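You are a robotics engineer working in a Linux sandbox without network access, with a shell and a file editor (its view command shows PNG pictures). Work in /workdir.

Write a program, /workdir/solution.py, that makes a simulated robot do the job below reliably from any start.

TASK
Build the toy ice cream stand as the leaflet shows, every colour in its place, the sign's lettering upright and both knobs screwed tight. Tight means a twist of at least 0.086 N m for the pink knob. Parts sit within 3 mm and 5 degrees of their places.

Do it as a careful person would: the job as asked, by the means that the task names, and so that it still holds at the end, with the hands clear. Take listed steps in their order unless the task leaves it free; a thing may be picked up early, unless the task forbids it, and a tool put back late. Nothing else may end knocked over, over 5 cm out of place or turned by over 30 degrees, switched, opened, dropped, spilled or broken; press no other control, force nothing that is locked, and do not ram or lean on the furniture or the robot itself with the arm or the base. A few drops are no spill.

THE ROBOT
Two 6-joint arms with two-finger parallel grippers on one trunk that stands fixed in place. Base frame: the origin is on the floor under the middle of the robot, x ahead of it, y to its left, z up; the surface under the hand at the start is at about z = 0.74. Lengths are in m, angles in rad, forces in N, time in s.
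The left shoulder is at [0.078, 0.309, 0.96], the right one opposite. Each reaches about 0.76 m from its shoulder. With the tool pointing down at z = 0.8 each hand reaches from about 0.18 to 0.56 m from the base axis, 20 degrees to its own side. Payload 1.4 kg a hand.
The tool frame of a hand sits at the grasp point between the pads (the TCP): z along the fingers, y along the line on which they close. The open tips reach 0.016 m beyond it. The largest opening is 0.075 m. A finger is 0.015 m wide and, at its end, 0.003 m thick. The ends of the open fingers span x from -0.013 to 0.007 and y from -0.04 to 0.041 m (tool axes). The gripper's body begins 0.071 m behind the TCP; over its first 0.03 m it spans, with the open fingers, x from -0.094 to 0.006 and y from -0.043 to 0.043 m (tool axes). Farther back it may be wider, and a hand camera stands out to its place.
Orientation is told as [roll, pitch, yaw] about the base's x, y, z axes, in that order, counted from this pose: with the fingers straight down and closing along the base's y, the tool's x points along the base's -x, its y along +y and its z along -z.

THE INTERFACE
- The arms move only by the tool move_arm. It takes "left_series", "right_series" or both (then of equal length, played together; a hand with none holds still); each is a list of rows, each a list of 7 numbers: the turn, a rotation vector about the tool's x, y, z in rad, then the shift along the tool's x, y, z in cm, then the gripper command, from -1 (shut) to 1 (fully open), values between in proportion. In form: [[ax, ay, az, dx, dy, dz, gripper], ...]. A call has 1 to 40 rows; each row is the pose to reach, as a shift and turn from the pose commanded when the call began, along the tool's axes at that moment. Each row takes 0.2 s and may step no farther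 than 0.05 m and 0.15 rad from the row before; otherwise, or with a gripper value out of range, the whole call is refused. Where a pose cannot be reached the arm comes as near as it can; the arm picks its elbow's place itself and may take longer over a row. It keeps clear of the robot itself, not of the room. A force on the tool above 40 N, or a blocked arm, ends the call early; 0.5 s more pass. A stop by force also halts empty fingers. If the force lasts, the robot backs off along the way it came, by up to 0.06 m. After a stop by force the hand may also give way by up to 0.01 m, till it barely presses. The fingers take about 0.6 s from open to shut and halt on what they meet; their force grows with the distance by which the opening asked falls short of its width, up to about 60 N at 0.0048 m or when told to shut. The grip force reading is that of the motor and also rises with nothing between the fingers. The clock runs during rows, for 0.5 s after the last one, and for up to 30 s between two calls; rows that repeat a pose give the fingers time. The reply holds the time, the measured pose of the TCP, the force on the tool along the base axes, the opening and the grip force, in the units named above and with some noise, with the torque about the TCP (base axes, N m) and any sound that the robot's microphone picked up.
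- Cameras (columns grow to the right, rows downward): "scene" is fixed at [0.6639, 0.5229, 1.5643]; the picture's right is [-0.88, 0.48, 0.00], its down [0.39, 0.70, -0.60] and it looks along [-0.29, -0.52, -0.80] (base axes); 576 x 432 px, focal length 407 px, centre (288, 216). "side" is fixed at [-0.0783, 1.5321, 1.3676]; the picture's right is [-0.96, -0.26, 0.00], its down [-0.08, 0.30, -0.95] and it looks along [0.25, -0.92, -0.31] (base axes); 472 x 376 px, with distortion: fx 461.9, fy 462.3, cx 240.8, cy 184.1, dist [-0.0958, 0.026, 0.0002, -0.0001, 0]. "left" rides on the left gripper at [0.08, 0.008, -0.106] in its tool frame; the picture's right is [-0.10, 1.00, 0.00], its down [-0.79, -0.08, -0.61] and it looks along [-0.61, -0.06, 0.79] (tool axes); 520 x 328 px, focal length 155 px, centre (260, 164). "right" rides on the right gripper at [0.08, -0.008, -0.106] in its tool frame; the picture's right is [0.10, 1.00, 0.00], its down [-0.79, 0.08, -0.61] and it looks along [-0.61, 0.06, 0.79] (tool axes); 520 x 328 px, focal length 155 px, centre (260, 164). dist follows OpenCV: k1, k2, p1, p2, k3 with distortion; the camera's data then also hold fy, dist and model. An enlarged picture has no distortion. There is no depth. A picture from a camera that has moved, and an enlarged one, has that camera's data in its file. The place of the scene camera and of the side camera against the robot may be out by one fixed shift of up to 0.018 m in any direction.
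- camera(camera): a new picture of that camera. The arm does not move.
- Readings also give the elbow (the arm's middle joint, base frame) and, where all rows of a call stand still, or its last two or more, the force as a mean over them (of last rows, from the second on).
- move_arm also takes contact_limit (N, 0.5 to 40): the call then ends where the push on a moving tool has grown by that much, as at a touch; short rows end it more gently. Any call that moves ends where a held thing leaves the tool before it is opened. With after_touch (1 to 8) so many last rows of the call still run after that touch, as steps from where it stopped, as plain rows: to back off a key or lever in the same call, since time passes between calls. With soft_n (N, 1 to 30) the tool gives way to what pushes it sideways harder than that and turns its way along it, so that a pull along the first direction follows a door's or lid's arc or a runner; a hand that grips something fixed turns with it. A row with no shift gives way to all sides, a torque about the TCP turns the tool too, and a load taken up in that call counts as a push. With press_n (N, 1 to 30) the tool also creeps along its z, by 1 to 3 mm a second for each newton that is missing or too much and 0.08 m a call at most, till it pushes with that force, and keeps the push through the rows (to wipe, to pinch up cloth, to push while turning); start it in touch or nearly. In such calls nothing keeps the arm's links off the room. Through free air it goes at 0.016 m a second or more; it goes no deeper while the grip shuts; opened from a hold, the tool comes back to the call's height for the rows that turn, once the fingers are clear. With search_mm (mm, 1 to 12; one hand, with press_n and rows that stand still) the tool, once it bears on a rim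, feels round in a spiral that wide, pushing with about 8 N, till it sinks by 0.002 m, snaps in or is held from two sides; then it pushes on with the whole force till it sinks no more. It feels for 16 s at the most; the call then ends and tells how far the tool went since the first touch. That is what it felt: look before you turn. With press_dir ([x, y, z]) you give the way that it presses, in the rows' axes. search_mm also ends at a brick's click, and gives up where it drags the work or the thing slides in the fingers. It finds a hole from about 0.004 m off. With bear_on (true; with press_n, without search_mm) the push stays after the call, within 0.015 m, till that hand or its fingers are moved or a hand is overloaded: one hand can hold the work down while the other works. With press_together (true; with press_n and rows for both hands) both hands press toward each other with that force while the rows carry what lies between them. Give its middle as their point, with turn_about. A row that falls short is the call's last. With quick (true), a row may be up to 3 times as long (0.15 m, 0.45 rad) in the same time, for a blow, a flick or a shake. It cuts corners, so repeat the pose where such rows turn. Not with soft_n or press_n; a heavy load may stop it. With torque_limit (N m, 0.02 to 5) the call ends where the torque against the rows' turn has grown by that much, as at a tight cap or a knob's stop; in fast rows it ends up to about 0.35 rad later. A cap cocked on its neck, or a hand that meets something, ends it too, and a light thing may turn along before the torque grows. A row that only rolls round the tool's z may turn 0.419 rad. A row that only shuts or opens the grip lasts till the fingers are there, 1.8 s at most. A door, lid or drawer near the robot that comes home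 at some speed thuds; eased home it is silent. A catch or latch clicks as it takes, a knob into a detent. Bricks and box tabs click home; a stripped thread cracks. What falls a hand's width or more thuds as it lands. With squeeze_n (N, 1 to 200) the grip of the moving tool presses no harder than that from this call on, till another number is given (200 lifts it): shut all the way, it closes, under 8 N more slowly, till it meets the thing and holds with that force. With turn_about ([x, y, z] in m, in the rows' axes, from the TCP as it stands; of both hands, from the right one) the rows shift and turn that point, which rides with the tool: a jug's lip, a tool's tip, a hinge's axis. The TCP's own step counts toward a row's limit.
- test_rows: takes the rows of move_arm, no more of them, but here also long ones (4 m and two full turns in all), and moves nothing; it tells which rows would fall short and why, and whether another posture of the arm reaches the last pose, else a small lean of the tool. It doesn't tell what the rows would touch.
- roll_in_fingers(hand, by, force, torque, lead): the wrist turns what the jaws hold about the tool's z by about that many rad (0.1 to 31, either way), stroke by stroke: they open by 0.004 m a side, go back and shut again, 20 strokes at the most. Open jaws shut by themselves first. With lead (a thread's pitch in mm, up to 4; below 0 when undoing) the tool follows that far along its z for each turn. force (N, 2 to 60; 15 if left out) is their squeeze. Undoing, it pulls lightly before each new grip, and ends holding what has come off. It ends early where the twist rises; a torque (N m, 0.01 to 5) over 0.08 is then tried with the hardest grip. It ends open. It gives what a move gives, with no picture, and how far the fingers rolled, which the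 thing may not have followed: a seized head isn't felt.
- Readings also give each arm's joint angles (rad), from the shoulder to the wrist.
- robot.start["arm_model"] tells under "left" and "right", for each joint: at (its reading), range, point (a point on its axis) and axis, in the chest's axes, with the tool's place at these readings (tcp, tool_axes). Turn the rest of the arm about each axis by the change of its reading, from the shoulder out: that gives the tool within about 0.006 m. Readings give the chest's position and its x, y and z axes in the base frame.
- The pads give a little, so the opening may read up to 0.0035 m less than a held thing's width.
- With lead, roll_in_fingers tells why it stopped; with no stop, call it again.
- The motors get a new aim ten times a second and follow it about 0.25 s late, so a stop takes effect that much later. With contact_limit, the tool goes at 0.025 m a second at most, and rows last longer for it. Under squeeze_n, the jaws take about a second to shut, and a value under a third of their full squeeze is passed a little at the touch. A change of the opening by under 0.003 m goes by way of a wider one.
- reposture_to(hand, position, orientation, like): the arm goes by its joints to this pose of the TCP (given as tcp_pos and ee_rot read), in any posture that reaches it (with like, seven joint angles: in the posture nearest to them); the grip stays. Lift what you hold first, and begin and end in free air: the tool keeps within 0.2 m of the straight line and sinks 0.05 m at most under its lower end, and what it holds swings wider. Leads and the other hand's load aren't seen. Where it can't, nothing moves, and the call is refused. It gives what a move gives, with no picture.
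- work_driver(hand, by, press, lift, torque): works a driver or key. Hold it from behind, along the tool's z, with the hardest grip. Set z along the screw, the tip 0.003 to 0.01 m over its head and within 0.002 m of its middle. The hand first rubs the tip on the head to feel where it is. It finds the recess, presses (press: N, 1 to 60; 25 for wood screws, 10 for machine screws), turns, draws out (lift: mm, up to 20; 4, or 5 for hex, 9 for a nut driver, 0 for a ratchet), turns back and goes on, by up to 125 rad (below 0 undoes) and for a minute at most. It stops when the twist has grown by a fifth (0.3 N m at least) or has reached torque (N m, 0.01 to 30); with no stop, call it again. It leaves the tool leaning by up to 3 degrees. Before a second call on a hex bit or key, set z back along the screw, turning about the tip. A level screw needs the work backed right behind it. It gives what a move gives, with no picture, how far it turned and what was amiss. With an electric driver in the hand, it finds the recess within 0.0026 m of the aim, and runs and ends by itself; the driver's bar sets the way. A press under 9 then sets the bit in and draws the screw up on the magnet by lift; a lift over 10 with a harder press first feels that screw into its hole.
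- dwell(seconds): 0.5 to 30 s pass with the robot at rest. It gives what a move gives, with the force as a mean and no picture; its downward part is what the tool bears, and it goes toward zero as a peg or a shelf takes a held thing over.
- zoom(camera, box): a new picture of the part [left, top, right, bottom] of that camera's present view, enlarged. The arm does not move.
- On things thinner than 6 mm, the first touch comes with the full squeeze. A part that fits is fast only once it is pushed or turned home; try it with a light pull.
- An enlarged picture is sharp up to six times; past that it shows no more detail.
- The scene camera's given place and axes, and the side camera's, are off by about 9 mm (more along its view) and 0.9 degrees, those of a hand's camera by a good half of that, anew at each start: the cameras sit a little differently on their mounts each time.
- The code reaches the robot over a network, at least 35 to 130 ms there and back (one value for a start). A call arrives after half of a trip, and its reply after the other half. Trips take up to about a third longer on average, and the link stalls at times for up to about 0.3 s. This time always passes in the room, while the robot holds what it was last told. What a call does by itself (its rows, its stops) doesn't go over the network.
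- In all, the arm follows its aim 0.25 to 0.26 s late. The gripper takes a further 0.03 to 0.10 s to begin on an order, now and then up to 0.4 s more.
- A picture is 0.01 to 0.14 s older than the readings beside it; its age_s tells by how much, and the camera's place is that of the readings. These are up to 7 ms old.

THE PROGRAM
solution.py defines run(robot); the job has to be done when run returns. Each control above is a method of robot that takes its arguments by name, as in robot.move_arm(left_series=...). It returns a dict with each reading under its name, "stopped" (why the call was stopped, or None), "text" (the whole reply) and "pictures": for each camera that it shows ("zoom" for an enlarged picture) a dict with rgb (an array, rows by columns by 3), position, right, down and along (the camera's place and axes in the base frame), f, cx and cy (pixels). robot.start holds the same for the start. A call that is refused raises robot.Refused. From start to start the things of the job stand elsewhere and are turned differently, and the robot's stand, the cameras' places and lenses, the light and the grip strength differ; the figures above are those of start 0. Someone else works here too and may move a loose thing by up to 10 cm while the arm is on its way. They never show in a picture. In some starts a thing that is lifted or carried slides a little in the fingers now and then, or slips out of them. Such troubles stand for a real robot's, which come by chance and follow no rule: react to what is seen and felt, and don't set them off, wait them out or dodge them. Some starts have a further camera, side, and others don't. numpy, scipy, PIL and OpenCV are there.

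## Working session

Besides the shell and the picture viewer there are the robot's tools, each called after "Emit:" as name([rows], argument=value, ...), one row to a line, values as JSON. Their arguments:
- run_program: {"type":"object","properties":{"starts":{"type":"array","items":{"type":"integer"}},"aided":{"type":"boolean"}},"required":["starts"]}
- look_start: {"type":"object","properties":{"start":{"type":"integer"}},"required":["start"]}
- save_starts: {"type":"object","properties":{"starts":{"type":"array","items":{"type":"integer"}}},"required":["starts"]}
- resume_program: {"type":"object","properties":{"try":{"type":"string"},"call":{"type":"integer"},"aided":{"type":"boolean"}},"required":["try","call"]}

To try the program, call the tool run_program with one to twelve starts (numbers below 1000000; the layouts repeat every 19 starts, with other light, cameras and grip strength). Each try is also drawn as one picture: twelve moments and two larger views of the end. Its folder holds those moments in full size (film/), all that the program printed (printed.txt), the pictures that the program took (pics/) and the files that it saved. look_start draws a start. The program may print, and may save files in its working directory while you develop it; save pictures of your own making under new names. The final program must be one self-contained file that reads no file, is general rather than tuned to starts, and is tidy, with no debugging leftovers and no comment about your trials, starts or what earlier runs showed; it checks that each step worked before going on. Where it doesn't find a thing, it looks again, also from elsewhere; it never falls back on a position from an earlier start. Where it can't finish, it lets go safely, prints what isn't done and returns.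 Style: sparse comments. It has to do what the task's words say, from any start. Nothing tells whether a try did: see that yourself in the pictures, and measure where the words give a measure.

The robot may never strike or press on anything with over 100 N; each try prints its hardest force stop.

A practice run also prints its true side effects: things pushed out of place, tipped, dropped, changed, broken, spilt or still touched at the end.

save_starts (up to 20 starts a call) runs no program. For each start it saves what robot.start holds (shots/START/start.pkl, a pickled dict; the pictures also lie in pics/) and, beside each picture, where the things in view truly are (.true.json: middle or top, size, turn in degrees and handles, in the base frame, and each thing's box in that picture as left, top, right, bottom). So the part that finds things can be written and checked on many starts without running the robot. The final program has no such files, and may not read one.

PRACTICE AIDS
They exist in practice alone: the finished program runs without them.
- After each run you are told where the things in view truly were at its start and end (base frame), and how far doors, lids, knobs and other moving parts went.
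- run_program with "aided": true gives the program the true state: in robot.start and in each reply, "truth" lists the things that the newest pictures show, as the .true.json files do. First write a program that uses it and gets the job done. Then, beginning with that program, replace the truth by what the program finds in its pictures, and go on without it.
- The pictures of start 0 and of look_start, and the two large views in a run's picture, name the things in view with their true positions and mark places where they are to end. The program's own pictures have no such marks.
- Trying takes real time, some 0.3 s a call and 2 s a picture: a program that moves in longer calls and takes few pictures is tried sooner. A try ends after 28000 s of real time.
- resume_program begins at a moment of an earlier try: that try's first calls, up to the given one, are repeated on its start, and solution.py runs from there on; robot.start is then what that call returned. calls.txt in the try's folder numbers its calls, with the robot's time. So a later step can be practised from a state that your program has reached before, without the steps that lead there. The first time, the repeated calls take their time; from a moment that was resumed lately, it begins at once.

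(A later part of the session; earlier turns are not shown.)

```bash
cd /workdir && wc -l src/*.py && cat build.sh exp.py ed.py && cat src/a_geo.py src/b_parts.py
```

```text
  144 src/a_geo.py
  178 src/b_parts.py
  232 src/c_view.py
  244 src/d_arm.py
  140 src/e_find.py
  152 src/f_plan.py
  292 src/g_scene.py
  532 src/h_work.py
   80 src/x_dev.py
 1994 total
cd /workdir; cat "$@" > solution.py; python3 -c "import ast;ast.parse(open('solution.py').read())"; date
@guarded
def run(robot):
    Builder(robot).build()
def edit(f,*pairs):
    s=open(f).read()
    if isinstance(pairs[0],str): pairs=list(zip(pairs[::2],pairs[1::2]))
    for a,b in pairs:
        assert s.count(a)==1,(f,a,s.count(a))
        s=s.replace(a,b)
    open(f,'w').write(s)
def swap(f,a,b,new):
    s=open(f).read(); i=s.index(a); j=s.index(b,i+1) if b else len(s); open(f,'w').write(s[:i]+new+s[j:])
"""Builds the toy ice cream stand: cones, scoops, toppings, posts, sign and knobs.

Everything is measured by fitting the outlines of the known parts to the pictures. The counter
serves as the target that calibrates both arms and the fixed cameras.
"""
from contextlib import suppress
from itertools import islice, product, repeat

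import cv2
import numpy as np
from scipy.sparse.csgraph import dijkstra
from scipy.spatial import ConvexHull
from scipy.spatial.transform import Rotation

TABLE = 0.74
UP = np.array([0.0, 0.0, 1.0])
DOWNWARD = np.diag([-1.0, 1.0, -1.0])
SIDES = ("left", "right")
norm = np.linalg.norm


class Trouble(Exception):
    """A step did not work."""


# ---------------------------------------------------------------- geometry

def mat(v):
    return Rotation.from_rotvec(v).as_matrix()


def vec(R):
    return Rotation.from_matrix(R).as_rotvec()


def rz(a):
    return mat(np.multiply.outer(a, UP))


def unit(v):
    return v / np.maximum(norm(v, axis=-1, keepdims=True), 1e-12)


def skew(v):
    return np.array([[0, -v[2], v[1]], [v[2], 0, -v[0]], [-v[1], v[0], 0]])


def wrap(a, period=2 * np.pi):
    return (a + period / 2) % period - period / 2


def heading(v):
    return np.arctan2(v[..., 1], v[..., 0])


def tool_axes(yaw, tilt):
    """Fingers pointing down, leaning by tilt toward the direction yaw."""
    return rz(yaw) @ mat(np.multiply.outer(tilt, [0.0, -1.0, 0.0])) @ DOWNWARD


def swing(a, b):
    """The least turn that takes the unit vector a to b."""
    c = np.cross(a, b)
    return mat(unit(c) * np.arctan2(norm(c), a @ b))


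def spread(*sd):
    return np.diag(np.square(sd))


class Pose:
    """A place and its axes, or an array of them."""

    def __init__(self, p, R=None):
        self.p = np.array(p, float)
        self.R = np.eye(3) if R is None else R

    def __call__(self, points):
        p = self.p[..., None, :] if np.ndim(points) > 1 else self.p
        return np.asarray(points) @ np.swapaxes(self.R, -1, -2) + p

    def __mul__(self, other):
        return Pose((self.R @ other.p[..., None])[..., 0] + self.p, self.R @ other.R)

    def __getitem__(self, k):
        return Pose(self.p[k], self.R[k])

    def inv(self):
        back = np.swapaxes(self.R, -1, -2)
        return Pose(-(back @ self.p[..., None])[..., 0], back)

    def shifted(self, d):
        return Pose(self.p + d, self.R)

    def raised(self, dz):
        return self.shifted(dz * UP)

    def twisted(self, x, about=None):
        """Shifted by x[:3] and turned by x[3:] round a point."""
        about = self.p if about is None else about
        turn = mat(x[3:])
        return Pose(about + turn @ (self.p - about) + x[:3], turn @ self.R)

    def minus(self, other):
        return np.r_[self.p - other.p, vec(self.R @ other.R.T)]

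    @property
    def yaw(self):
        return heading(self.R[..., 0])

    @property
    def lean(self):
        return np.arccos(np.clip(self.R[..., 2, 2], -1, 1))


def stack(poses):
    return Pose([p.p for p in poses], np.array([p.R for p in poses]))


def between(poses, step, turn):
    """The poses with more put in, so that no step is longer than this."""
    way = [poses[0]]
    for a, b in zip(poses, poses[1:]):
        d = b.minus(a)
        n = int(np.ceil(max(norm(d[:3]) / step, norm(d[3:]) / turn, 1e-6)))
        way += [a.twisted(d * k / n) for k in range(1, n + 1)]
    return way


class Frame:
    """An uncertain pose that may ride on another. Its covariance is told in its own axes."""

    def __init__(self, local, cov=None, parent=None):
        self.local, self.cov, self.parent = local, cov, parent

    @property
    def pose(self):
        return self.parent.pose * self.local if self.parent else self.local

    def line(self):
        return [self] + (self.parent.line() if self.parent else [])

    def put(self, pose, cov, parent=None):
        self.local, self.cov, self.parent = parent.pose.inv() * pose if parent else pose, cov, parent


# ---------------------------------------------------------------- the parts (sizes in mm)

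# hue in degrees, how far it may stray, least and most saturation, least and most brightness
COLOURS = {
    "counter": (42, 11, 0.1, 0.85, 0.45, 1.0),
    "wood": (32, 10, 0.48, 1.0, 0.15, 1.0),
    "peg": (33, 11, 0.35, 1.0, 0.15, 1.0),
    "white": (0, 180, 0.0, 0.33, 0.3, 1.0),
    "cream": (0, 180, 0.0, 0.4, 0.35, 1.0),
    "paper": (0, 180, 0.0, 0.45, 0.2, 1.0),
    "pink": (-13, 12, 0.33, 0.65, 0.3, 1.0),
    "magenta": (-13, 7, 0.62, 0.92, 0.2, 1.0),
    "red": (0, 4, 0.72, 1.0, 0.16, 1.0),
    "orange": (21, 7, 0.64, 1.0, 0.24, 1.0),
    "brown": (16, 8, 0.52, 1.0, 0.05, 0.38),
    "yellow": (47, 8, 0.58, 1.0, 0.28, 1.0),
    "green": (101, 17, 0.35, 0.75, 0.2, 1.0),
    "mint": (125, 40, 0.17, 0.5, 0.12, 1.0),
    "blue": (203, 10, 0.42, 0.85, 0.18, 1.0),
    "purple": (286, 24, 0.40, 0.95, 0.13, 1.0),
    "dark": (0, 180, 0.0, 1.0, 0.0, 0.2),
}


def ring(radius, z=0.0, x=0.0, y=0.0, n=32):
    a = np.arange(n) * 2 * np.pi / n
    return np.c_[x + radius * np.cos(a), y + radius * np.sin(a), np.full(n, z)] / 1000


def oblong(dx, dy, z=0.0, x=0.0, y=0.0):
    return np.array([[x + i * dx, y + j * dy, z] for i, j in ((-1, -1), (1, -1), (1, 1), (-1, 1))]) / 1000


class Piece:
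    """A convex lump of one colour; rough is how far its true outline may stray from it."""

    def __init__(self, colour, vertices, turned=False, rough=0.0001):
        self.colour, self.vertices, self.turned, self.rough = colour, vertices, turned, rough
        self.hull = ConvexHull(vertices)
        self.planes = np.unique(self.hull.equations.round(7), axis=0)
        low, high = vertices.min(0), vertices.max(0)
        self.centre, self.half = (low + high) / 2, (high - low) / 2
        self.radius = norm(vertices - self.centre, axis=1).max()

    def surface(self, count):
        """Points scattered over it, with their normals."""
        rng, corners = np.random.default_rng(0), self.vertices[self.hull.simplices]
        area = norm(np.cross(corners[:, 1] - corners[:, 0], corners[:, 2] - corners[:, 0]), axis=1)
        k = rng.choice(len(area), count, p=area / area.sum())
        return (corners[k] * rng.dirichlet([1, 1, 1], count)[..., None]).sum(1), self.hull.equations[k, :3]

    def crossing(self, eye, points, margin):
        """Where the rays from the eye (0) to the points (1) enter it; infinity where they miss."""
        a = self.planes[:, :3] @ eye + self.planes[:, 3] - margin
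        b = points @ self.planes[:, :3].T + self.planes[:, 3] - margin
        t = a / np.where(a == b, 1e-12, a - b)
        enter, leave = np.where(a >= b, t, 0).max(1), np.where(a < b, t, np.inf).min(1)
        return np.where(enter < leave, enter, np.inf)

    def distance(self, points):
        """From the cylinder or box round it."""
        d = abs(points - self.centre)
        if self.turned:
            d = np.stack([np.hypot(d[..., 0], d[..., 1]), d[..., 2]], -1) - self.half[1:]
        else:
            d = d - self.half
        return norm(np.maximum(d, 0), axis=-1) + np.minimum(d.max(-1), 0)


def lathe(colour, *profile, rough=0.0001):
    return Piece(colour, np.vstack([ring(r, z) for r, z in profile]), True, rough)


def block(colour, dx, dy, low, high, x=0.0, y=0.0, rough=0.0001):
    return Piece(colour, np.vstack([oblong(dx, dy, z, x, y) for z in (low, high)]), False, rough)


class Rim:
    """The border of a flat face, with the face on its left. A chamfer adds a second, sunken loop."""

    def __init__(self, colour, loop, normal=UP, sunken=None):
        self.colour, self.loop, self.normal, self.sunken = colour, loop, np.array(normal), sunken


def hole(colour, loop, sunken):
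    return Rim(colour, loop[::-1], UP, sunken[::-1])


def thinned(points, gap, most):
    chosen, distance = [], np.full(len(points), np.inf)
    while len(chosen) < most and distance.max() > gap:
        chosen.append(points[distance.argmax()])
        distance = np.minimum(distance, norm(points - chosen[-1], axis=1))
    return np.array(chosen)


class Shape:
    """turns: how many ways round its axis look alike (0: any). grips: x, height, width and cost of each."""

    def __init__(self, pieces, rims=(), turns=0, grips=()):
        self.pieces, self.rims, self.turns, self.grips = pieces, rims, turns, np.array(grips) / 1000
        self.vertices = np.vstack([p.vertices for p in pieces])
        low, high = self.vertices.min(0), self.vertices.max(0)
        self.centre, self.height = (low + high) / 2, high[2]
        self.radius = norm(self.vertices - self.centre, axis=1).max()
        self.skin = thinned(np.vstack([self.vertices] + [p.surface(300)[0] for p in pieces]), 0.012, 120)


def peg(z):
    return lathe("peg", (4.9, z), (4.9, z + 9.3), (3.6, z + 11))


def scoop(colour):
    dome = lathe(colour, (19.5, 5), (21.8, 13), (21.9, 19), (19.4, 25.9), (14.8, 31.6), (10.8, 34))
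    return Shape([dome, peg(34), lathe(colour, (19, 0), (23.2, 3.8), (20.5, 5.5), rough=0.001)],
                 grips=[(0, 17, 44, 0), (0, 21, 43, 0.5), (0, 43, 10, 2)])


def label(side):
    loop = oblong(100 * -side, 18, 0, 0, 20)[:, [0, 2, 1]] + [0, 0.011 * side, 0]
    return Rim("magenta", loop, [0, side, 0])


ROUND_HOLES = [(x, -28.5) for x in (-70, 0, 70)]
SQUARE_HOLES = [(x, 44.5) for x in (-118, 118)]
SHAPES = {
    "counter": Shape(
        [block("counter", 140, 68, 0, 36, rough=0.0008)],
        [Rim("counter", oblong(140, 68, 36))]
        + [hole("counter", ring(18, 36, *h), ring(16.5, 34.5, *h)) for h in ROUND_HOLES]
        + [hole("counter", oblong(11.2, 11.2, 36, *h), oblong(9.7, 9.7, 34.5, *h)) for h in SQUARE_HOLES], turns=1),
    "cone": Shape([lathe("wood", (22, 43), (22, 55), (21, 56)), peg(56),
                   lathe("wood", (15.9, 20), (20.1, 43)), lathe("wood", (15, 0), (15.9, 1.2), (15.9, 20))],
                  grips=[(0, 50, 44, 0), (0, 65, 10, 2)]),
    **{name: scoop(name) for name in ("pink", "yellow", "blue", "brown", "green", "purple")},
    "swirl": Shape([lathe("cream", (13, 0), (15.5, 6.5), (14.8, 13), (8.1, 26.6), (1.6, 35.2), rough=0.0007)], grips=[(0, 11, 29, 0), (0, 14, 29, 0.3), (0, 17, 29, 1)]),
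    "cherry": Shape([lathe("red", (9.1, 0), (12.9, 4.6), (14, 11.3), (13.6, 17.8), (9, 25), (5, 27))], grips=[(0, 13, 28, 0), (0, 16, 28, 0.3), (0, 19, 28, 1)]),
    "toffee": Shape([lathe("orange", (10.3, 0), (11.3, 1), (11.3, 37), (10.3, 38))], grips=[(0, 22, 23, 0), (0, 30, 23, 0.5)]),
    "knob": Shape([lathe("magenta", (12, 0), (15.4, 3), (15.4, 17.5), (12, 23.5), (3.5, 26.3), rough=0.0004)],
                  grips=[(0, 13, 30.5, 0), (0, 15.5, 30.5, 0.3), (0, 18, 30.5, 1)]),
    "post": Shape([block("mint", 9, 9, 0, 160), lathe("peg", (5, 160), (5, 210), (3.5, 212))], turns=4,
                  grips=[(0, 140, 18, 0), (0, 115, 18, 0), (0, 90, 18, 0.2)]),
    "sign": Shape([block("white", 135, 11, 0, 40)],
                  [label(1), label(-1)] + [Rim("white", ring(5.9, 40, x)[::-1]) for x, _ in SQUARE_HOLES],
                  turns=2, grips=[(x, z, 22, (x / 60) ** 2 + (z > 24)) for x in range(-120, 121, 30) for z in (22, 30)]),
    "holder": Shape([block("wood", 51, 30, 0, 20, rough=0.001)], turns=2),
    "leaflet": Shape([block("paper", 2, 210, 0, 297, 2, rough=0.001), block(None, 50, 200, 20, 200, 55)], turns=1),
}


class Thing(Frame):
    def __init__(self, kind, pose, cov=None, parent=None):
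        super().__init__(pose, cov, parent)
        self.kind, self.shape = kind, SHAPES[kind]

    @property
    def centre(self):
        return self.pose(self.shape.centre)

    def solids(self):
        pose = self.pose
        return [(piece, pose, self) for piece in self.shape.pieces]

    def loosen(self, sideways, height, lean, yaw):
        """Sets its uncertainty, told in the world's axes."""
        axes = np.kron(np.eye(2), self.pose.R)
        self.cov = axes.T @ spread(sideways, sideways, height, lean, lean, yaw) @ axes

    def unsettle(self, sideways, yaw):
        """Makes its place on the table uncertain. A post has play in its holder, and what has fallen may roll."""
        if self.pose.lean > 0.3:
            self.loosen(sideways, 0.003, 0.12, 0.15)
        elif self.kind == "post":
            self.loosen(sideways, 0.002, 0.03, 4 * yaw)
        else:
            self.loosen(sideways, 0.0004, 0.003, yaw)
```

```bash
cd /workdir && cat src/c_view.py
```

```text
# ---------------------------------------------------------------- pictures and outlines

def camera_pose(picture):
    axes = np.array([picture["right"], picture["down"], picture["along"]]).T
    return Pose(picture["position"], Rotation.from_matrix(axes).as_matrix())


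def to_hsv(rgb):
    return cv2.cvtColor(np.float32(rgb / 255).reshape(-1, 1, 3), cv2.COLOR_RGB2HSV).reshape(rgb.shape)


def likeness(hsv, limits):
    """How well colours fit their limits, from 0 to 1."""
    hue, stray, pale, deep, dark, bright = np.moveaxis(np.asarray(limits, np.float32), -1, 0)
    h, s, v = np.moveaxis(hsv, -1, 0)
    off = np.maximum.reduce([(abs(wrap(h - hue, 360)) - stray) / (2 + 0.3 * stray), (pale - s) / 0.06,
                             (s - deep) / 0.06, (dark - v) / (0.01 + 0.25 * dark), (v - bright) / 0.15])
    return np.exp(-np.maximum(off, 0) ** 2)


def as_deep(a, b):
    """Near 0 where one colour is clearly paler than the other, as the table is beside a cone."""
    return np.clip(1.25 - abs(a[..., 1] - b[..., 1]) / 0.08, 0, 1)


class View:
    """A picture, the frame of its camera, and the robot's solids that may hide things in it."""

    def __init__(self, picture, frame, screens=list):
        self.rgb = picture["rgb"]  #dbg
        self.frame, self.screens = frame, screens
        self.f, self.centre = picture["f"], np.array([picture["cx"], picture["cy"]]) - 0.5
        self.soft = cv2.GaussianBlur(np.float32(picture["rgb"]), (0, 0), 0.7)
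        self.size = np.array(self.soft.shape[1::-1])

    def frozen(self):
        """Keeps it true after the arms have moved on."""
        self.frame, self.screens = Frame(self.frame.pose), self.screens().copy
        return self

    def pixels(self, points):
        pose = self.frame.pose
        q = (np.asarray(points) - pose.p) @ pose.R
        return self.f * q[..., :2] / np.maximum(q[..., 2:], 1e-3) + self.centre

    def rays(self, pixels):
        u = (np.asarray(pixels, float) - self.centre) / self.f
        return np.concatenate([u, np.ones(u.shape[:-1] + (1,))], -1) @ self.frame.pose.R.T

    def at_height(self, pixels, z):
        d, eye = self.rays(pixels), self.frame.pose.p
        return eye + d * ((z - eye[2]) / np.minimum(d[..., 2:], -1e-3))

    def scale(self, points):
        """Pixels to the metre at these points."""
        pose = self.frame.pose
        return self.f / np.maximum((points - pose.p) @ pose.R[:, 2], 1e-3)

    def inside(self, pixels, margin=0):
        return ((pixels >= margin) & (pixels <= self.size - 1 - margin)).all(-1)

    def sample(self, pixels):
        u = np.float32(pixels).reshape(len(pixels), -1, 2)
        found = cv2.remap(self.soft, u, None, cv2.INTER_LINEAR, borderMode=cv2.BORDER_REPLICATE)
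        return found.reshape(pixels.shape[:-1] + (3,))

    def lookup(self, mask, pixels):
        u = np.int32(np.clip(pixels + 0.5, 0, self.size - 1))
        return self.inside(pixels) & mask[u[..., 1], u[..., 0]]

    def hidden(self, points, solids, owner=None, colours=None):
        """Which points lie behind a solid or, given their colours, in front of one of the same colour."""
        eye, covered = self.frame.pose.p, np.zeros(len(points), bool)
        rays = unit(points - eye)
        for piece, pose, whose in solids:
            near = ~covered & (norm(np.cross(pose(piece.centre) - eye, rays), axis=1) < piece.radius + 0.01)
            if near.any():
                back = pose.inv()
                t = piece.crossing(back(eye), back(points[near]), -0.0002 if whose is owner else 3 * piece.rough)
                covered[near] = t < (0.999 if colours is None else np.where(colours[near] == piece.colour, 1.5, 0.999))
        return covered


def along(view, loop, gap):
    """Evenly spaced points on a loop: the side that each lies on, and how far along it."""
    u = view.pixels(loop)
    length = np.minimum(norm(np.roll(u, -1, 0) - u, axis=1), 1500)
    ends = np.r_[0, np.cumsum(length)]
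    n = int(np.clip(ends[-1] / gap, 6, 140))
    return np.interp((np.arange(n) + 0.5) / n * ends[-1], ends, np.arange(len(ends)))


def on_loop(view, loop, marks):
    """The points at these marks, and the picture's normals to the right of the loop."""
    k = marks.astype(int) % len(loop)
    side = np.roll(loop, -1, 0)[k] - loop[k]
    points = loop[k] + side * (marks % 1)[:, None]
    t = unit(view.pixels(points + 1e-3 * side) - view.pixels(points))
    return points, np.c_[-t[:, 1], t[:, 0]]


class Outline:
    """The edge points of a thing that a view should show, with normals that point out of its colour."""

    def __init__(self, view, thing, solids=(), gap=5.0, whole=False):
        pose, eye, parts = thing.pose, view.frame.pose.p, []
        for piece in (piece for piece in thing.shape.pieces if piece.colour):
            vertices = pose(piece.vertices)
            loop = vertices[cv2.convexHull(np.float32(view.pixels(vertices)), clockwise=True, returnPoints=False)[:, 0]]
            points, normals = on_loop(view, loop, along(view, loop, gap))
            own = [solid for solid in thing.solids() if solid[0] is not piece]
            shown = ~view.hidden(points, own, thing, np.full(len(points), piece.colour))
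            parts.append((points[shown], normals[shown], piece.colour, piece.rough, False))
        for rim in thing.shape.rims:
            loop = pose(rim.loop)
            if unit(eye - loop[0]) @ pose.R @ rim.normal > 0.15:
                marks = along(view, loop, gap)
                points, normals = on_loop(view, loop, marks)
                if rim.sunken is not None:
                    deeper = on_loop(view, pose(rim.sunken), marks)[0]
                    seen = ((view.pixels(deeper) - view.pixels(points)) * normals).sum(1) > 0
                    points[seen] = deeper[seen]
                parts.append((points, normals, rim.colour, 0.0001, True))
        points, normals = (np.vstack([part[k] for part in parts]) for k in (0, 1))
        colours, rough, rims = (np.concatenate([np.full(len(part[0]), part[k]) for part in parts]) for k in (2, 3, 4))
        keep = (whole | view.inside(view.pixels(points), 4)) & (view.scale(points) < view.f / 0.02)
        others = [solid for solid in [*solids, *view.screens()] if solid[2] is not thing and not whole]
        keep[keep] = ~view.hidden(points[keep], others, thing, colours[keep])
        self.view, self.thing, self.share = view, thing, keep.mean()
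        self.points, self.normals, self.rough, self.rims = points[keep], normals[keep], rough[keep], rims[keep]
        self.limits = np.array([COLOURS[c] for c in colours[keep]]).reshape(-1, 6)
        self.pixels, self.scale = view.pixels(self.points), view.scale(self.points)

    def slopes(self, frame):
        """How far each point moves along its normal as a frame that carries it shifts and turns."""
        camera, pose = self.view.frame.pose, frame.pose
        lean = ((self.pixels - self.view.centre) * self.normals).sum(1) / self.view.f
        g = (np.c_[self.normals, -lean] * self.scale[:, None]) @ camera.R.T
        return np.c_[g @ pose.R, np.cross(self.points - pose.p, g) @ pose.R]

    def trace(self, reach, choices=5):
        """The likeliest edges within reach of each point, as offsets along its normal and their merits."""
        s = np.arange(-np.ceil(reach.max()) - 5, np.ceil(reach.max()) + 5.1, 0.7)
        line = self.pixels[:, None] + s[None, :, None] * self.normals[:, None]
        across = np.c_[-self.normals[:, 1], self.normals[:, 0]][:, None]
        colour = sum(self.view.sample(line + k * across) for k in (-1, 0, 1)) / 3
        change = np.gradient(colour, s, axis=1)
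        grey = change.mean(2, keepdims=True)
        strength = np.sqrt(grey[..., 0] ** 2 + 1.5 * ((change - grey) ** 2).sum(2))
        hsv = to_hsv(colour)
        like = likeness(hsv, self.limits[:, None])
        inner = np.maximum(np.roll(like, 3, 1), np.roll(like, 5, 1))
        outer = np.minimum(np.roll(like, -3, 1), np.roll(like, -5, 1)) * as_deep(np.roll(hsv, -4, 1), np.roll(hsv, 4, 1))
        darker = self.rims[:, None] & (grey[..., 0] < 0)
        merit = strength ** 2 / (strength ** 2 + 4 + 30 * hsv[..., 2]) * (0.15 + 0.85 * inner) * (1 - 0.75 * outer * ~darker)
        before, after = np.roll(strength, 1, 1), np.roll(strength, -1, 1)
        merit *= (strength > before) & (strength >= after) & (abs(s) <= reach[:, None]) & self.view.inside(line, 1)
        peak = s + 0.35 * (before - after) / np.minimum(before + after - 2 * strength, -1e-6)
        best = np.argsort(-merit * np.exp(-0.5 * (s / reach[:, None]) ** 2), 1)[:, :choices]
        return np.take_along_axis(peak, best, 1), np.take_along_axis(merit, best, 1)

    def slide(self, offsets, merits, reach, blur):
        """The shift of the whole outline that puts most of it on edges, and its mean merit there."""
        steps = np.linspace(-reach, reach, 2 * int(np.clip(reach / np.median(blur), 1, 10)) + 1)
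        shifts = np.stack(np.meshgrid(steps, steps), -1).reshape(-1, 2)
        k = slice(None, None, 1 + len(offsets) // 120)
        miss = np.float32((offsets[k] - (shifts @ self.normals[k].T)[..., None]) / blur[k, None])
        score = (merits[k] / (1 + miss ** 2)).max(2).mean(1) * (1 - 0.1 * (shifts ** 2).sum(1) / reach ** 2)
        return shifts[score.argmax()], score.max()


def fit(views, things, solids=list, rounds=5, start=None, search=1.0):
    """Refines all uncertain frames of the views and things together, maybe from given starting poses.

    Returns, for each view and thing, the number of edge points looked for and the share that was found.
    """
    frames = []
    for frame in [f for item in [v.frame for v in views] + list(things) for f in item.line()]:
        if frame.cov is not None and frame not in frames:
            frames.append(frame)
    pairs = [(view, thing) for view in views for thing in things]
    n = 6 * len(frames)
    prior = np.diag(np.r_[np.zeros(n), np.full(len(pairs), 1 / 0.3 ** 2)])
    for k, frame in enumerate(frames):
        prior[6 * k:6 * k + 6, 6 * k:6 * k + 6] = np.linalg.inv(frame.cov)
    origin, x, wide = [f.local for f in frames], np.zeros(len(prior)), np.linalg.inv(prior)
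    information, report = prior, {}
    for frame, pose in (start or {}).items():
        k, change = frames.index(frame), frame.local.inv() * pose
        x[6 * k:6 * k + 6], frame.local = np.r_[change.p, vec(change.R)], pose
    for turn in range(rounds):
        around, rows, report = solids(), [], {pair: (0, 0.0) for pair in pairs}
        for k, (view, thing) in enumerate(pairs):
            outline = Outline(view, thing, around)
            if len(outline.points) < 4:
                continue
            J = np.zeros((len(outline.points), len(x)))
            for i, frame in enumerate(frames):
                sign = (frame in thing.line()) - (frame in view.frame.line())
                if sign:
                    J[:, 6 * i:6 * i + 6] = sign * outline.slopes(frame)
            J[:, n + k] = 1
            noise = np.hypot(0.45, outline.rough * outline.scale)
            doubt = np.sqrt(((J @ wide) * J).sum(1)) * (search * 0.45 ** turn if turn < rounds - 1 else 0)
            reach, guess = np.minimum(3 * (doubt + noise) + 1.5, 70), np.zeros(len(J))
            offsets, merits = outline.trace(reach)
            if np.median(doubt) > 2.5:
                doubt = np.minimum(doubt, 25) / 2.5
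                guess = outline.normals @ outline.slide(offsets, merits, np.median(reach), noise + doubt / 2)[0]
            rows.append((J, offsets - x[n + k], merits, noise, doubt, guess, np.full(len(J), k)))
        if not rows:
            break
        J, offsets, merits, noise, doubt, guess, owner = (np.concatenate(column) for column in zip(*rows))
        for cool in (1, 0.7, 0.5, 0.35, 0.25, 0.15, 0.1):
            sd = np.hypot(1.5 * noise, doubt * cool)[:, None]
            weights = merits * np.exp(-0.5 * ((offsets - guess[:, None]) / sd) ** 2)
            total = weights.sum(1) + 1e-9
            trust = total / (total + 0.12)
            w = trust / (4 * noise ** 2 + (doubt * cool) ** 2)
            information = prior + J.T @ (J * w[:, None])
            step = np.linalg.solve(information, J.T @ (w * (weights * offsets).sum(1) / total) - prior @ x)
            guess = J @ step
        x = x + step
        for k, frame in enumerate(frames):
            frame.local = origin[k] * Pose(x[6 * k:6 * k + 3], mat(x[6 * k + 3:6 * k + 6]))
        report.update({pairs[k]: ((owner == k).sum(), (trust[owner == k] > 0.5).mean()) for k in set(owner)})
    cov = np.linalg.inv(information)
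    for k, frame in enumerate(frames):
        frame.cov = cov[6 * k:6 * k + 6, 6 * k:6 * k + 6]
    return report
```

```bash
cd /workdir && cat src/d_arm.py src/f_plan.py
```

```text
# ---------------------------------------------------------------- arms

class Chain:
    """Nominal kinematics of one arm."""
    OFFSET, UPPER, FORE, LINK, HAND = 0.02, 0.264, (-0.06, 0.245), 0.074, np.array([0.044, 0.0, 0.1662])
    JOINTS = [0, 1, 3, 4, 5, 6]

    def __init__(self, model, chest):
        self.range = np.array(model["range"])[self.JOINTS]
        self.base = np.array([*model["point"][0][:2], 0.0]) + chest
        self.sign = np.sign(model["axis"][0][2])

    def solve(self, p, R):
        """Joint angles, the margin to the limits, and the places of elbow, forearm end and wrist."""
        wrist = p - R @ self.HAND
        w = wrist - self.base
        azimuth = heading(w)
        out = np.stack([np.cos(azimuth), np.sin(azimuth), 0 * azimuth], -1)
        x, z = R[..., 0], R[..., 2]
        pitch = np.arctan2((z * out).sum(-1), z[..., 2]) % (2 * np.pi)
        q5 = np.arccos(np.clip(self.sign * (z * np.cross(UP, out)).sum(-1), -1, 1))
        sin, cos = np.sin(pitch)[..., None], np.cos(pitch)[..., None]
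        e = out * cos - UP * sin
        q6 = self.sign * np.arctan2((np.cross(e, x) * z).sum(-1), (e * x).sum(-1))
        end = wrist - self.LINK * (out * sin + UP * cos)
        r, h = ((end - self.base) * out).sum(-1) - self.OFFSET, end[..., 2] - self.base[2]
        fore = np.hypot(*self.FORE)
        bend = np.arccos(np.clip((r * r + h * h - self.UPPER ** 2 - fore ** 2) / (2 * self.UPPER * fore), -1, 1))
        q2 = np.arctan2(r, h) - np.arctan2(fore * np.sin(bend), self.UPPER + fore * np.cos(bend))
        q3 = bend - np.arctan2(*self.FORE)
        q = np.stack([self.sign * azimuth, q2, q3, pitch - q2 - q3, q5, q6], -1)
        margin = np.minimum(q - self.range[:, 0], self.range[:, 1] - q).min(-1)
        margin = np.minimum(margin, np.minimum(q3 - 0.5, 1.2 - abs(q5 - np.pi / 2)))
        elbow = self.base + out * (self.OFFSET + self.UPPER * np.sin(q2))[..., None] \
            + UP * self.UPPER * np.cos(q2)[..., None]
        return q, margin, (elbow, end, wrist)

    def easy(self, p):
        """The pose at a place that lies farthest from the joints' limits."""
        R = tool_axes(heading(p - self.base), np.arange(0.15, 1.2, 0.1))
        return Pose(p, R[np.minimum(self.solve(p, R)[1], 0.3).argmax()])

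    def links(self, pose):
        """Each joint's point, its link's axes and its own axis."""
        q, _, (elbow, end, wrist) = self.solve(pose.p, pose.R)
        turn = rz(self.sign * q[0])
        R = [np.eye(3), turn] + [turn @ mat([0, a, 0]) for a in np.cumsum(q[1:4])]
        R.append(R[4] @ mat([self.sign * q[4], 0, 0]))
        points = [self.base, self.base + turn[:, 0] * self.OFFSET, elbow, end, wrist, wrist]
        axes = [UP * self.sign] + [turn[:, 1]] * 3 + [R[4][:, 0] * self.sign, pose.R[:, 2] * self.sign]
        return q, list(zip(points, R, axes))


class Bend:
    """Bayesian linear model of how far the hand truly lies from its readings."""
    WAVES, NOISE = 40, np.array([0.0004] * 3 + [0.0013] * 3)

    def __init__(self, chain):
        self.chain = chain
        rng = np.random.default_rng(0)
        self.wave, self.phase = rng.normal(size=(self.WAVES, 6)), rng.uniform(0, 2 * np.pi, self.WAVES)
        n = self.features(Pose(chain.base + [0.3, 0, -0.1], DOWNWARD), 0.0).shape[1]
        self.mean, self.cov = np.zeros(n), np.eye(n)

    def features(self, pose, play):
        q, links = self.chain.links(pose)
        zero, columns = np.zeros((3, 3)), []
        for i, (point, R, axis) in enumerate(links):
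            joint = np.r_[np.cross(axis, pose.p - point), axis][:, None]
            columns += [np.r_[-skew(pose.p - point) @ R, R] * 0.007, np.r_[R, zero] * 0.0015, joint * 0.023]
            if i == 0:
                columns += [joint * play * 0.002, np.r_[np.eye(3), zero] * 0.015]
        waves = np.cos(self.wave @ q + self.phase) * np.sqrt(2 / self.WAVES)
        return np.hstack(columns + [np.r_[pose.R, zero] * 0.006, np.r_[zero, pose.R] * 0.008,
                                    np.kron(np.diag([0.0006] * 3 + [0.004] * 3), waves)])

    def error(self, pose, play):
        return self.features(pose, play) @ self.mean

    def spread(self, pose, play):
        A = self.features(pose, play)
        return A @ self.cov @ A.T + np.diag(self.NOISE ** 2)

    def learn(self, pose, play, pull, information):
        """Takes in a sighting, given as its information and its pull away from the prediction."""
        A = self.features(pose, play)
        gain = self.cov @ A.T @ np.linalg.inv(np.eye(6) + information @ self.spread(pose, play))
        self.mean = self.mean + gain @ pull
        self.cov = self.cov - gain @ information @ A @ self.cov


# the finger's cross-sections along the tool: z, least and most x, thickness
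FINGER = [(16, -9, 4, 3), (-14, -38, 6, 8), (-50, -75, 6, 23), (-70, -94, 6, 28)]


def finger(side, low, high):
    return Piece("dark", np.array([[x, side * y, z] for z, back, front, thick in (low, high)
                                   for x in (back, front) for y in (0, thick)]) / 1000, rough=0.0003)


FINGERS = {side: [finger(side, *pair) for pair in zip(FINGER, FINGER[1:])] for side in (-1, 1)}
HAND = [block("dark", 50, 45, -105, -71, -44, rough=0.002), block("dark", 34, 34, -200, -105, -44, rough=0.001),
        block("dark", 30, 30, -196, -136, -90, rough=0.001)]
LENS = [Piece("dark", np.array([[x, y, z] for x, z in ((89, -98), (104, -117), (85, -132), (70, -113))
                                for y in (-19, 19)]) / 1000, rough=0.001),
        block("dark", 40, 8, -150, -118, 30, rough=0.001)]
LIMBS = [block("dark", 40, 40, -35, 1000 * length + 35, rough=0.002) for length in (0.074, 0.252, 0.264)]
SHAPES["tip-1"], SHAPES["tip1"] = Shape(FINGERS[-1][:1]), Shape(FINGERS[1][:1])


def zoom_box(frame, picture, points, most):
    """The part of a camera's picture that holds these points."""
    q = frame.pose.inv()(points)
    u = picture["f"] * q[:, :2] / np.maximum(q[:, 2:], 0.01) + [picture["cx"], picture["cy"]]
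    size = np.array(picture["rgb"].shape[1::-1], float)
    low, high = np.clip(u.min(0), 0, size), np.clip(u.max(0), 0, size)
    span = size * np.clip(((high - low) / size).max(), 1 / most, 1)
    low = np.clip((low + high - span) / 2, 0, size - span)
    return [int(round(v)) for v in (*low, *(low + span))]


def cube(centre, radius):
    return centre + radius * np.array([[x, y, z] for x in (-1, 1) for y in (-1, 1) for z in (-1, 1)])


class Camera:
    def __init__(self, robot, name, frame=None):
        self.robot, self.name, self.first = robot, name, robot.start["pictures"][name]
        self.frame = frame or Frame(camera_pose(self.first), spread(0.012, 0.012, 0.02, 0.014, 0.014, 0.014))

    def take(self, points, most=6.0):
        box = zoom_box(self.frame, self.first, points, most)
        return self.robot.zoom(camera=self.name, box=box)["pictures"]["zoom"]


class Arm:
    """One arm, moved by where its fingers truly are."""

    def __init__(self, robot, side):
        self.robot, self.side = robot, side
        start = robot.start
        self.chain = Chain(start["arm_model"][side], np.array(start["chest position"]))
        self.bend = Bend(self.chain)
        self.play, self.azimuth, self.fingers, self.residue = 0.0, None, Pose(np.zeros(3)), np.zeros(6)
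        self.hand, self.held = Frame(None), None
        self.opening = start[side + "_width"]
        self.note(start)
        self.command = self.parking = self.read
        self.mount = self.read.inv() * camera_pose(start["pictures"][side])
        self.camera = Camera(robot, side, Frame(self.mount, None, self.hand))

    def note(self, reply):
        side = self.side
        self.width = reply[side + "_width"]
        self.force, self.torque = np.array(reply[side + "_force"]), np.array(reply[side + "_torque"])  #dbg
        self.set_reading(Pose(reply[side + "_tcp_pos"],
                              Rotation.from_euler("xyz", reply[side + "_ee_rot"]).as_matrix() @ DOWNWARD))

    def set_reading(self, read):
        azimuth = self.chain.solve(read.p, read.R)[0][0]
        if self.azimuth is not None:
            self.play = np.clip(self.play + (azimuth - self.azimuth) / 0.002, -1, 1)
        self.read, self.azimuth, pose = read, azimuth, self.true(read)
        axes = np.kron(np.eye(2), pose.R)
        self.hand.put(pose, axes.T @ self.bend.spread(read, self.play) @ axes)

    def error(self, read):
        return self.bend.error(read, self.play) + self.residue

    def true(self, read):
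        return read.twisted(self.error(read)) * self.fingers

    @property
    def pose(self):
        return self.hand.local

    def reading_for(self, pose):
        goal = read = pose * self.fingers.inv()
        for _ in range(3):
            read = goal.twisted(-self.error(read))
        return read

    def learn(self, lasting=True):
        """Takes in what a fit has found out about the hand, for good or for this place only."""
        axes = np.kron(np.eye(2), self.pose.R)
        after, before = np.linalg.inv(axes @ self.hand.cov @ axes.T), self.bend.spread(self.read, self.play)
        error = (self.pose * self.fingers.inv()).minus(self.read)
        if lasting:
            pull = after @ (error - self.error(self.read)) + (after - np.linalg.inv(before)) @ self.residue
            self.bend.learn(self.read, self.play, pull, after - np.linalg.inv(before))
        self.residue = error - self.bend.error(self.read, self.play)

    def solids(self, own_view=False, pose=None):
        pose = pose or self.pose
        found = [(piece, pose * Pose([0, side * self.width / 2, 0]), self) for side in (-1, 1) for piece in FINGERS[side]]
        found += [(piece, pose, self) for piece in HAND + ([] if own_view else LENS)]
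        elbow, end, wrist = self.chain.solve(pose.p, pose.R)[2]
        joints = [wrist, end, elbow, self.chain.base]
        return found + [(limb, Pose(a, swing(UP, unit(b - a))), self) for limb, a, b in zip(LIMBS, joints, joints[1:])]

    def send(self, reads, **options):
        """Plays poses, given as readings, as the rows of one call."""
        grip = float(np.clip(2 * self.opening / 0.075 - 1, -1, 1))
        steps = [self.command.inv() * r for r in reads]
        rows = [[*map(float, vec(s.R)), *map(float, 100 * s.p), grip] for s in steps]
        reply = self.robot.move_arm(**{self.side + "_series": rows}, **options)
        self.note(reply)
        short = "out of reach" in reply["text"]
        self.command = self.read if short or reply["stopped"] else reads[-1]
        if reply["stopped"] and "torque_limit" in options and "torque" in reply["stopped"]:
            return True
        if short or reply["stopped"]:
            raise Trouble(reply["stopped"] or f"the {self.side} arm fell short")
        return False

    def follow(self, reads, step=0.035, turn=0.12, rest=0, **options):
        """Returns whether the twist asked for has ended the move."""
        rows = between([self.command, *reads], step, turn)[1:] + [reads[-1]] * rest
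        return any(self.send(rows[k:k + 40], **options) for k in range(0, len(rows), 40))

    def move(self, *poses, **options):
        return self.follow([self.reading_for(p) for p in poses], **options)

    def advance(self, *poses, step=0.008):
        """Moves by what is missing to these poses, so that the lag of the soft joints cancels."""
        lag = self.command.minus(self.read)
        self.follow([self.reading_for(p).twisted(lag) for p in poses], step)

    def nudge(self, shift, step=0.012):
        self.follow([self.command.shifted(shift)], step)

    def arrive(self, *poses, **options):
        """Moves through free air, and finds the commanded pose again if a stop has left it uncertain."""
        self.move(*poses, rest=1, **options)
        if norm(self.read.minus(self.command) * [1, 1, 0.5, 0.15, 0.15, 0.15]) > 0.007:
            say("resync", self.read.minus(self.command) * 1000)  #dbg
            self.command = self.read
            self.move(poses[-1], rest=1)

    def open_to(self, width, **options):
        self.opening = min(width, 0.075)
        self.send([self.command] * 3, **options)


# ---------------------------------------------------------------- planning

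PAD = np.array([-0.005, 0.0, 0.008])
TRUNK = (block("dark", 205, 440, 783, 863, -34), Pose(np.zeros(3)), None)
SHOULDER = lathe("dark", (55, -100), (55, 120))


def probes(piece, gap, need):
    """Points over a piece, and the room that they need."""
    return thinned(np.vstack([piece.vertices, piece.surface(1500)[0]]), gap, 300), need


FINGER_PROBES = {side: list(map(probes, FINGERS[side], (0.005, 0.007, 0.009), (0, 0.002, 0.004))) for side in (-1, 1)}
HAND_PROBES = list(map(probes, HAND + LENS, (0.012, 0.015, 0.015, 0.007, 0.01), (0.006, 0.01, 0.01, 0.004, 0.006)))


def least_room(points, need, solids, rooms):
    """Lowers each solid's room to its distance from each row of points."""
    centre = points.mean(1)
    radius = norm(points - centre[:, None], axis=2).max()
    low, high = centre.min(0) - radius - 0.1, centre.max(0) + radius + 0.1
    for (piece, pose, _), least in zip(solids, rooms):
        middle = pose(piece.centre)
        if (middle + piece.radius > low).all() and (middle - piece.radius < high).all():
            back = pose.inv()
            near = (piece.distance(back(centre)) - radius - need < least) & (least > -0.01)
            if near.any():
                least[near] = np.minimum(least[near], piece.distance(back(points[near])).min(1) - need)


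class Space:
    """Where one arm can go among the solids, with its fingers this wide and maybe a load."""

    def __init__(self, arm, solids, width, load=None, floor=TABLE):
        self.arm, self.solids, self.floor = arm, solids, floor
        self.probes = [(points + [0, side * width / 2, 0], need) for side in (-1, 1) for points, need in FINGER_PROBES[side]]
        self.probes += HAND_PROBES + ([(load.local(load.shape.skin), 0.002)] if load else [])

    def readings(self, poses):
        """Roughly what the arm would read at these poses."""
        reads = poses * self.arm.fingers.inv()
        middle = reads.p.mean(0)
        error = self.arm.bend.error(self.arm.chain.easy(middle), 0.0)
        return Pose(reads.p - error[:3], mat(-error[3:]) @ reads.R)

    def reach(self, poses):
        """The margin to the joints' limits."""
        reads = self.readings(poses)
        return self.arm.chain.solve(reads.p, reads.R)[1]

    def room(self, poses, most=0.03, each=False):
        """The least distance to anything, or to each thing, up to the most that matters."""
        reads, least, count = self.readings(poses), np.full(len(poses.p), most), len(self.solids) + 3
        rooms = np.tile(least, (count, 1)) if each else [least] * count
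        for points, need in self.probes:
            placed = poses(points)
            np.minimum(rooms[0], placed[..., 2].min(1) - need - self.floor, out=rooms[0])
            least_room(reads(points), need, [TRUNK, (SHOULDER, Pose(self.arm.chain.base), None)], rooms[1:3])
            least_room(placed, need, self.solids, rooms[3:])
        elbow, end, wrist = self.arm.chain.solve(poses.p, poses.R)[2]
        least_room(np.stack([wrist] + [end + (elbow - end) * k / 6 for k in range(6)], 1), 0.052, self.solids, rooms[3:])
        return rooms if each else least

    def merit(self, poses, shifts, need=0.002, margin=0.03):
        """How good each pose is, with its shifted copies; minus infinity where one is out of reach or blocked."""
        reach = np.min([self.reach(poses.shifted(d)) for d in shifts], 0)
        room = np.where(reach > margin, 1.0, -1.0)
        for d in shifts:
            open_ = room > need
            if open_.any():
                room[open_] = np.minimum(room[open_], self.room(poses.shifted(d)[open_], 0.012))
        return np.where(room > need, np.minimum(reach, 0.35) / 0.35 + room / 0.008, -np.inf)

    def route(self, start, goal, margin=0.018):
        """A free way between two poses, by the lazy search of a roadmap."""
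        rng, chain, n = np.random.default_rng(), self.arm.chain, 500
        ends = stack([start, goal])
        tight, least_reach = self.room(ends, each=True)[:, None] - 0.002, min(0.02, self.reach(ends).min() - 0.01)

        def clear(poses):
            """What is close to one of the ends may stay so near that end."""
            away = norm(poses.p[:, None] - ends.p, axis=2)
            return (self.room(poses, each=True) > np.minimum(margin, (tight + 0.25 * away).min(2))).all(0)

        def free(a, b):
            way = stack(between([a, b], 0.012, 0.06))
            return (self.reach(way) > least_reach).all() and clear(way).all()

        if free(start, goal):
            return [goal]
        pick = rng.integers(2, size=n)
        p = start.p + rng.uniform(-0.1, 1.1, (n, 1)) * (goal.p - start.p) + rng.normal(size=(n, 3)) * [0.07, 0.07, 0.02]
        p[:, 2] += rng.uniform(0, 0.2, n)
        own = tool_axes(heading(p - chain.base) + rng.normal(size=n) * 0.4, rng.uniform(0.1, 1.0, n))
        R = np.where(rng.random((n, 1, 1)) < 0.5, own, ends.R[pick])
        close = [end.shifted(d * k) for end in (start, goal) for k in (0.03, 0.06, 0.1, 0.15)
                 for d in (UP, -end.R[:, 2], unit(UP + unit(chain.base - end.p)))]
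        nodes = Pose(np.vstack([stack(close).p, p]), np.vstack([stack(close).R, R]))
        nodes = nodes[self.reach(nodes) > least_reach + 0.01]
        nodes = nodes[clear(nodes)]
        nodes = Pose(np.vstack([ends.p, nodes.p]), np.vstack([ends.R, nodes.R]))
        angle = np.arccos(np.clip((np.einsum("aij,bij->ab", nodes.R, nodes.R) - 1) / 2, -1, 1))
        length = np.hypot(norm(nodes.p[:, None] - nodes.p, axis=2), 0.15 * angle)
        cost, checked = length + length ** 2 * 0.5 + 0.02, set()
        for _ in range(600):
            before = dijkstra(cost, indices=0, return_predecessors=True)[1]
            if before[1] < 0:
                break
            path = [1]
            while path[0]:
                path.insert(0, before[path[0]])
            for a, b in zip(path, path[1:]):
                if (a, b) not in checked:
                    if not free(nodes[a], nodes[b]):
                        cost[a, b] = cost[b, a] = 0
                        break
                    checked.add((a, b))
            else:
                return [nodes[k] for k in path[1:]]
        raise Trouble(f"no free way for the {self.arm.side} arm")


def way_out(kind, tools):
    """The direction in which the fingers come to a kind of thing and leave it."""
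    y = tools.R[..., 1]
    return -tools.R[..., 2] if kind == "post" else unit(UP - y * y[..., 2:])


class Grasps:
    """The ways to hold a kind of thing: poses of the tool in its frame, by yaw and sort."""

    def __init__(self, kind):
        self.kind, self.shape, self.slack = kind, SHAPES[kind], 0.014 if kind == "sign" else 0.02
        sorts = [(tilt, *grip) for grip in self.shape.grips for tilt in np.radians(np.arange(-15, 76, 5))]
        tilt, x, height, self.width, cost = np.array(sorts).T
        self.cost = 1000 * cost + 1.5 * abs(tilt - 0.35) + 3 * np.maximum(tilt - 0.7, 0)
        count = 2 if kind == "sign" else self.shape.turns or 48
        self.yaws = np.arange(count) * 2 * np.pi / count
        R = rz(self.yaws)[:, None] @ tool_axes(0.0, tilt)
        self.poses = Pose(np.c_[x, 0 * x, height] - R @ PAD, R)

    def rate(self, arm, solids, pose, slack, depth=0.0):
        """The merit of each grasp on the thing at a pose, where it has to rise by depth to come free."""
        merit, tools = np.full((len(self.yaws), len(self.width)), -np.inf), pose * self.poses
        for width in set(self.width):
            chosen = np.broadcast_to(self.width == width, merit.shape)
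            out = way_out(self.kind, tools[chosen])
            shifts = [0 * UP, 0.025 * out, 0.05 * out] + [(depth + 0.012) * UP] * (depth > 0.02 or self.kind == "post")
            merit[chosen] = Space(arm, solids, min(width + slack, 0.075)).merit(tools[chosen], shifts)
        return merit
```

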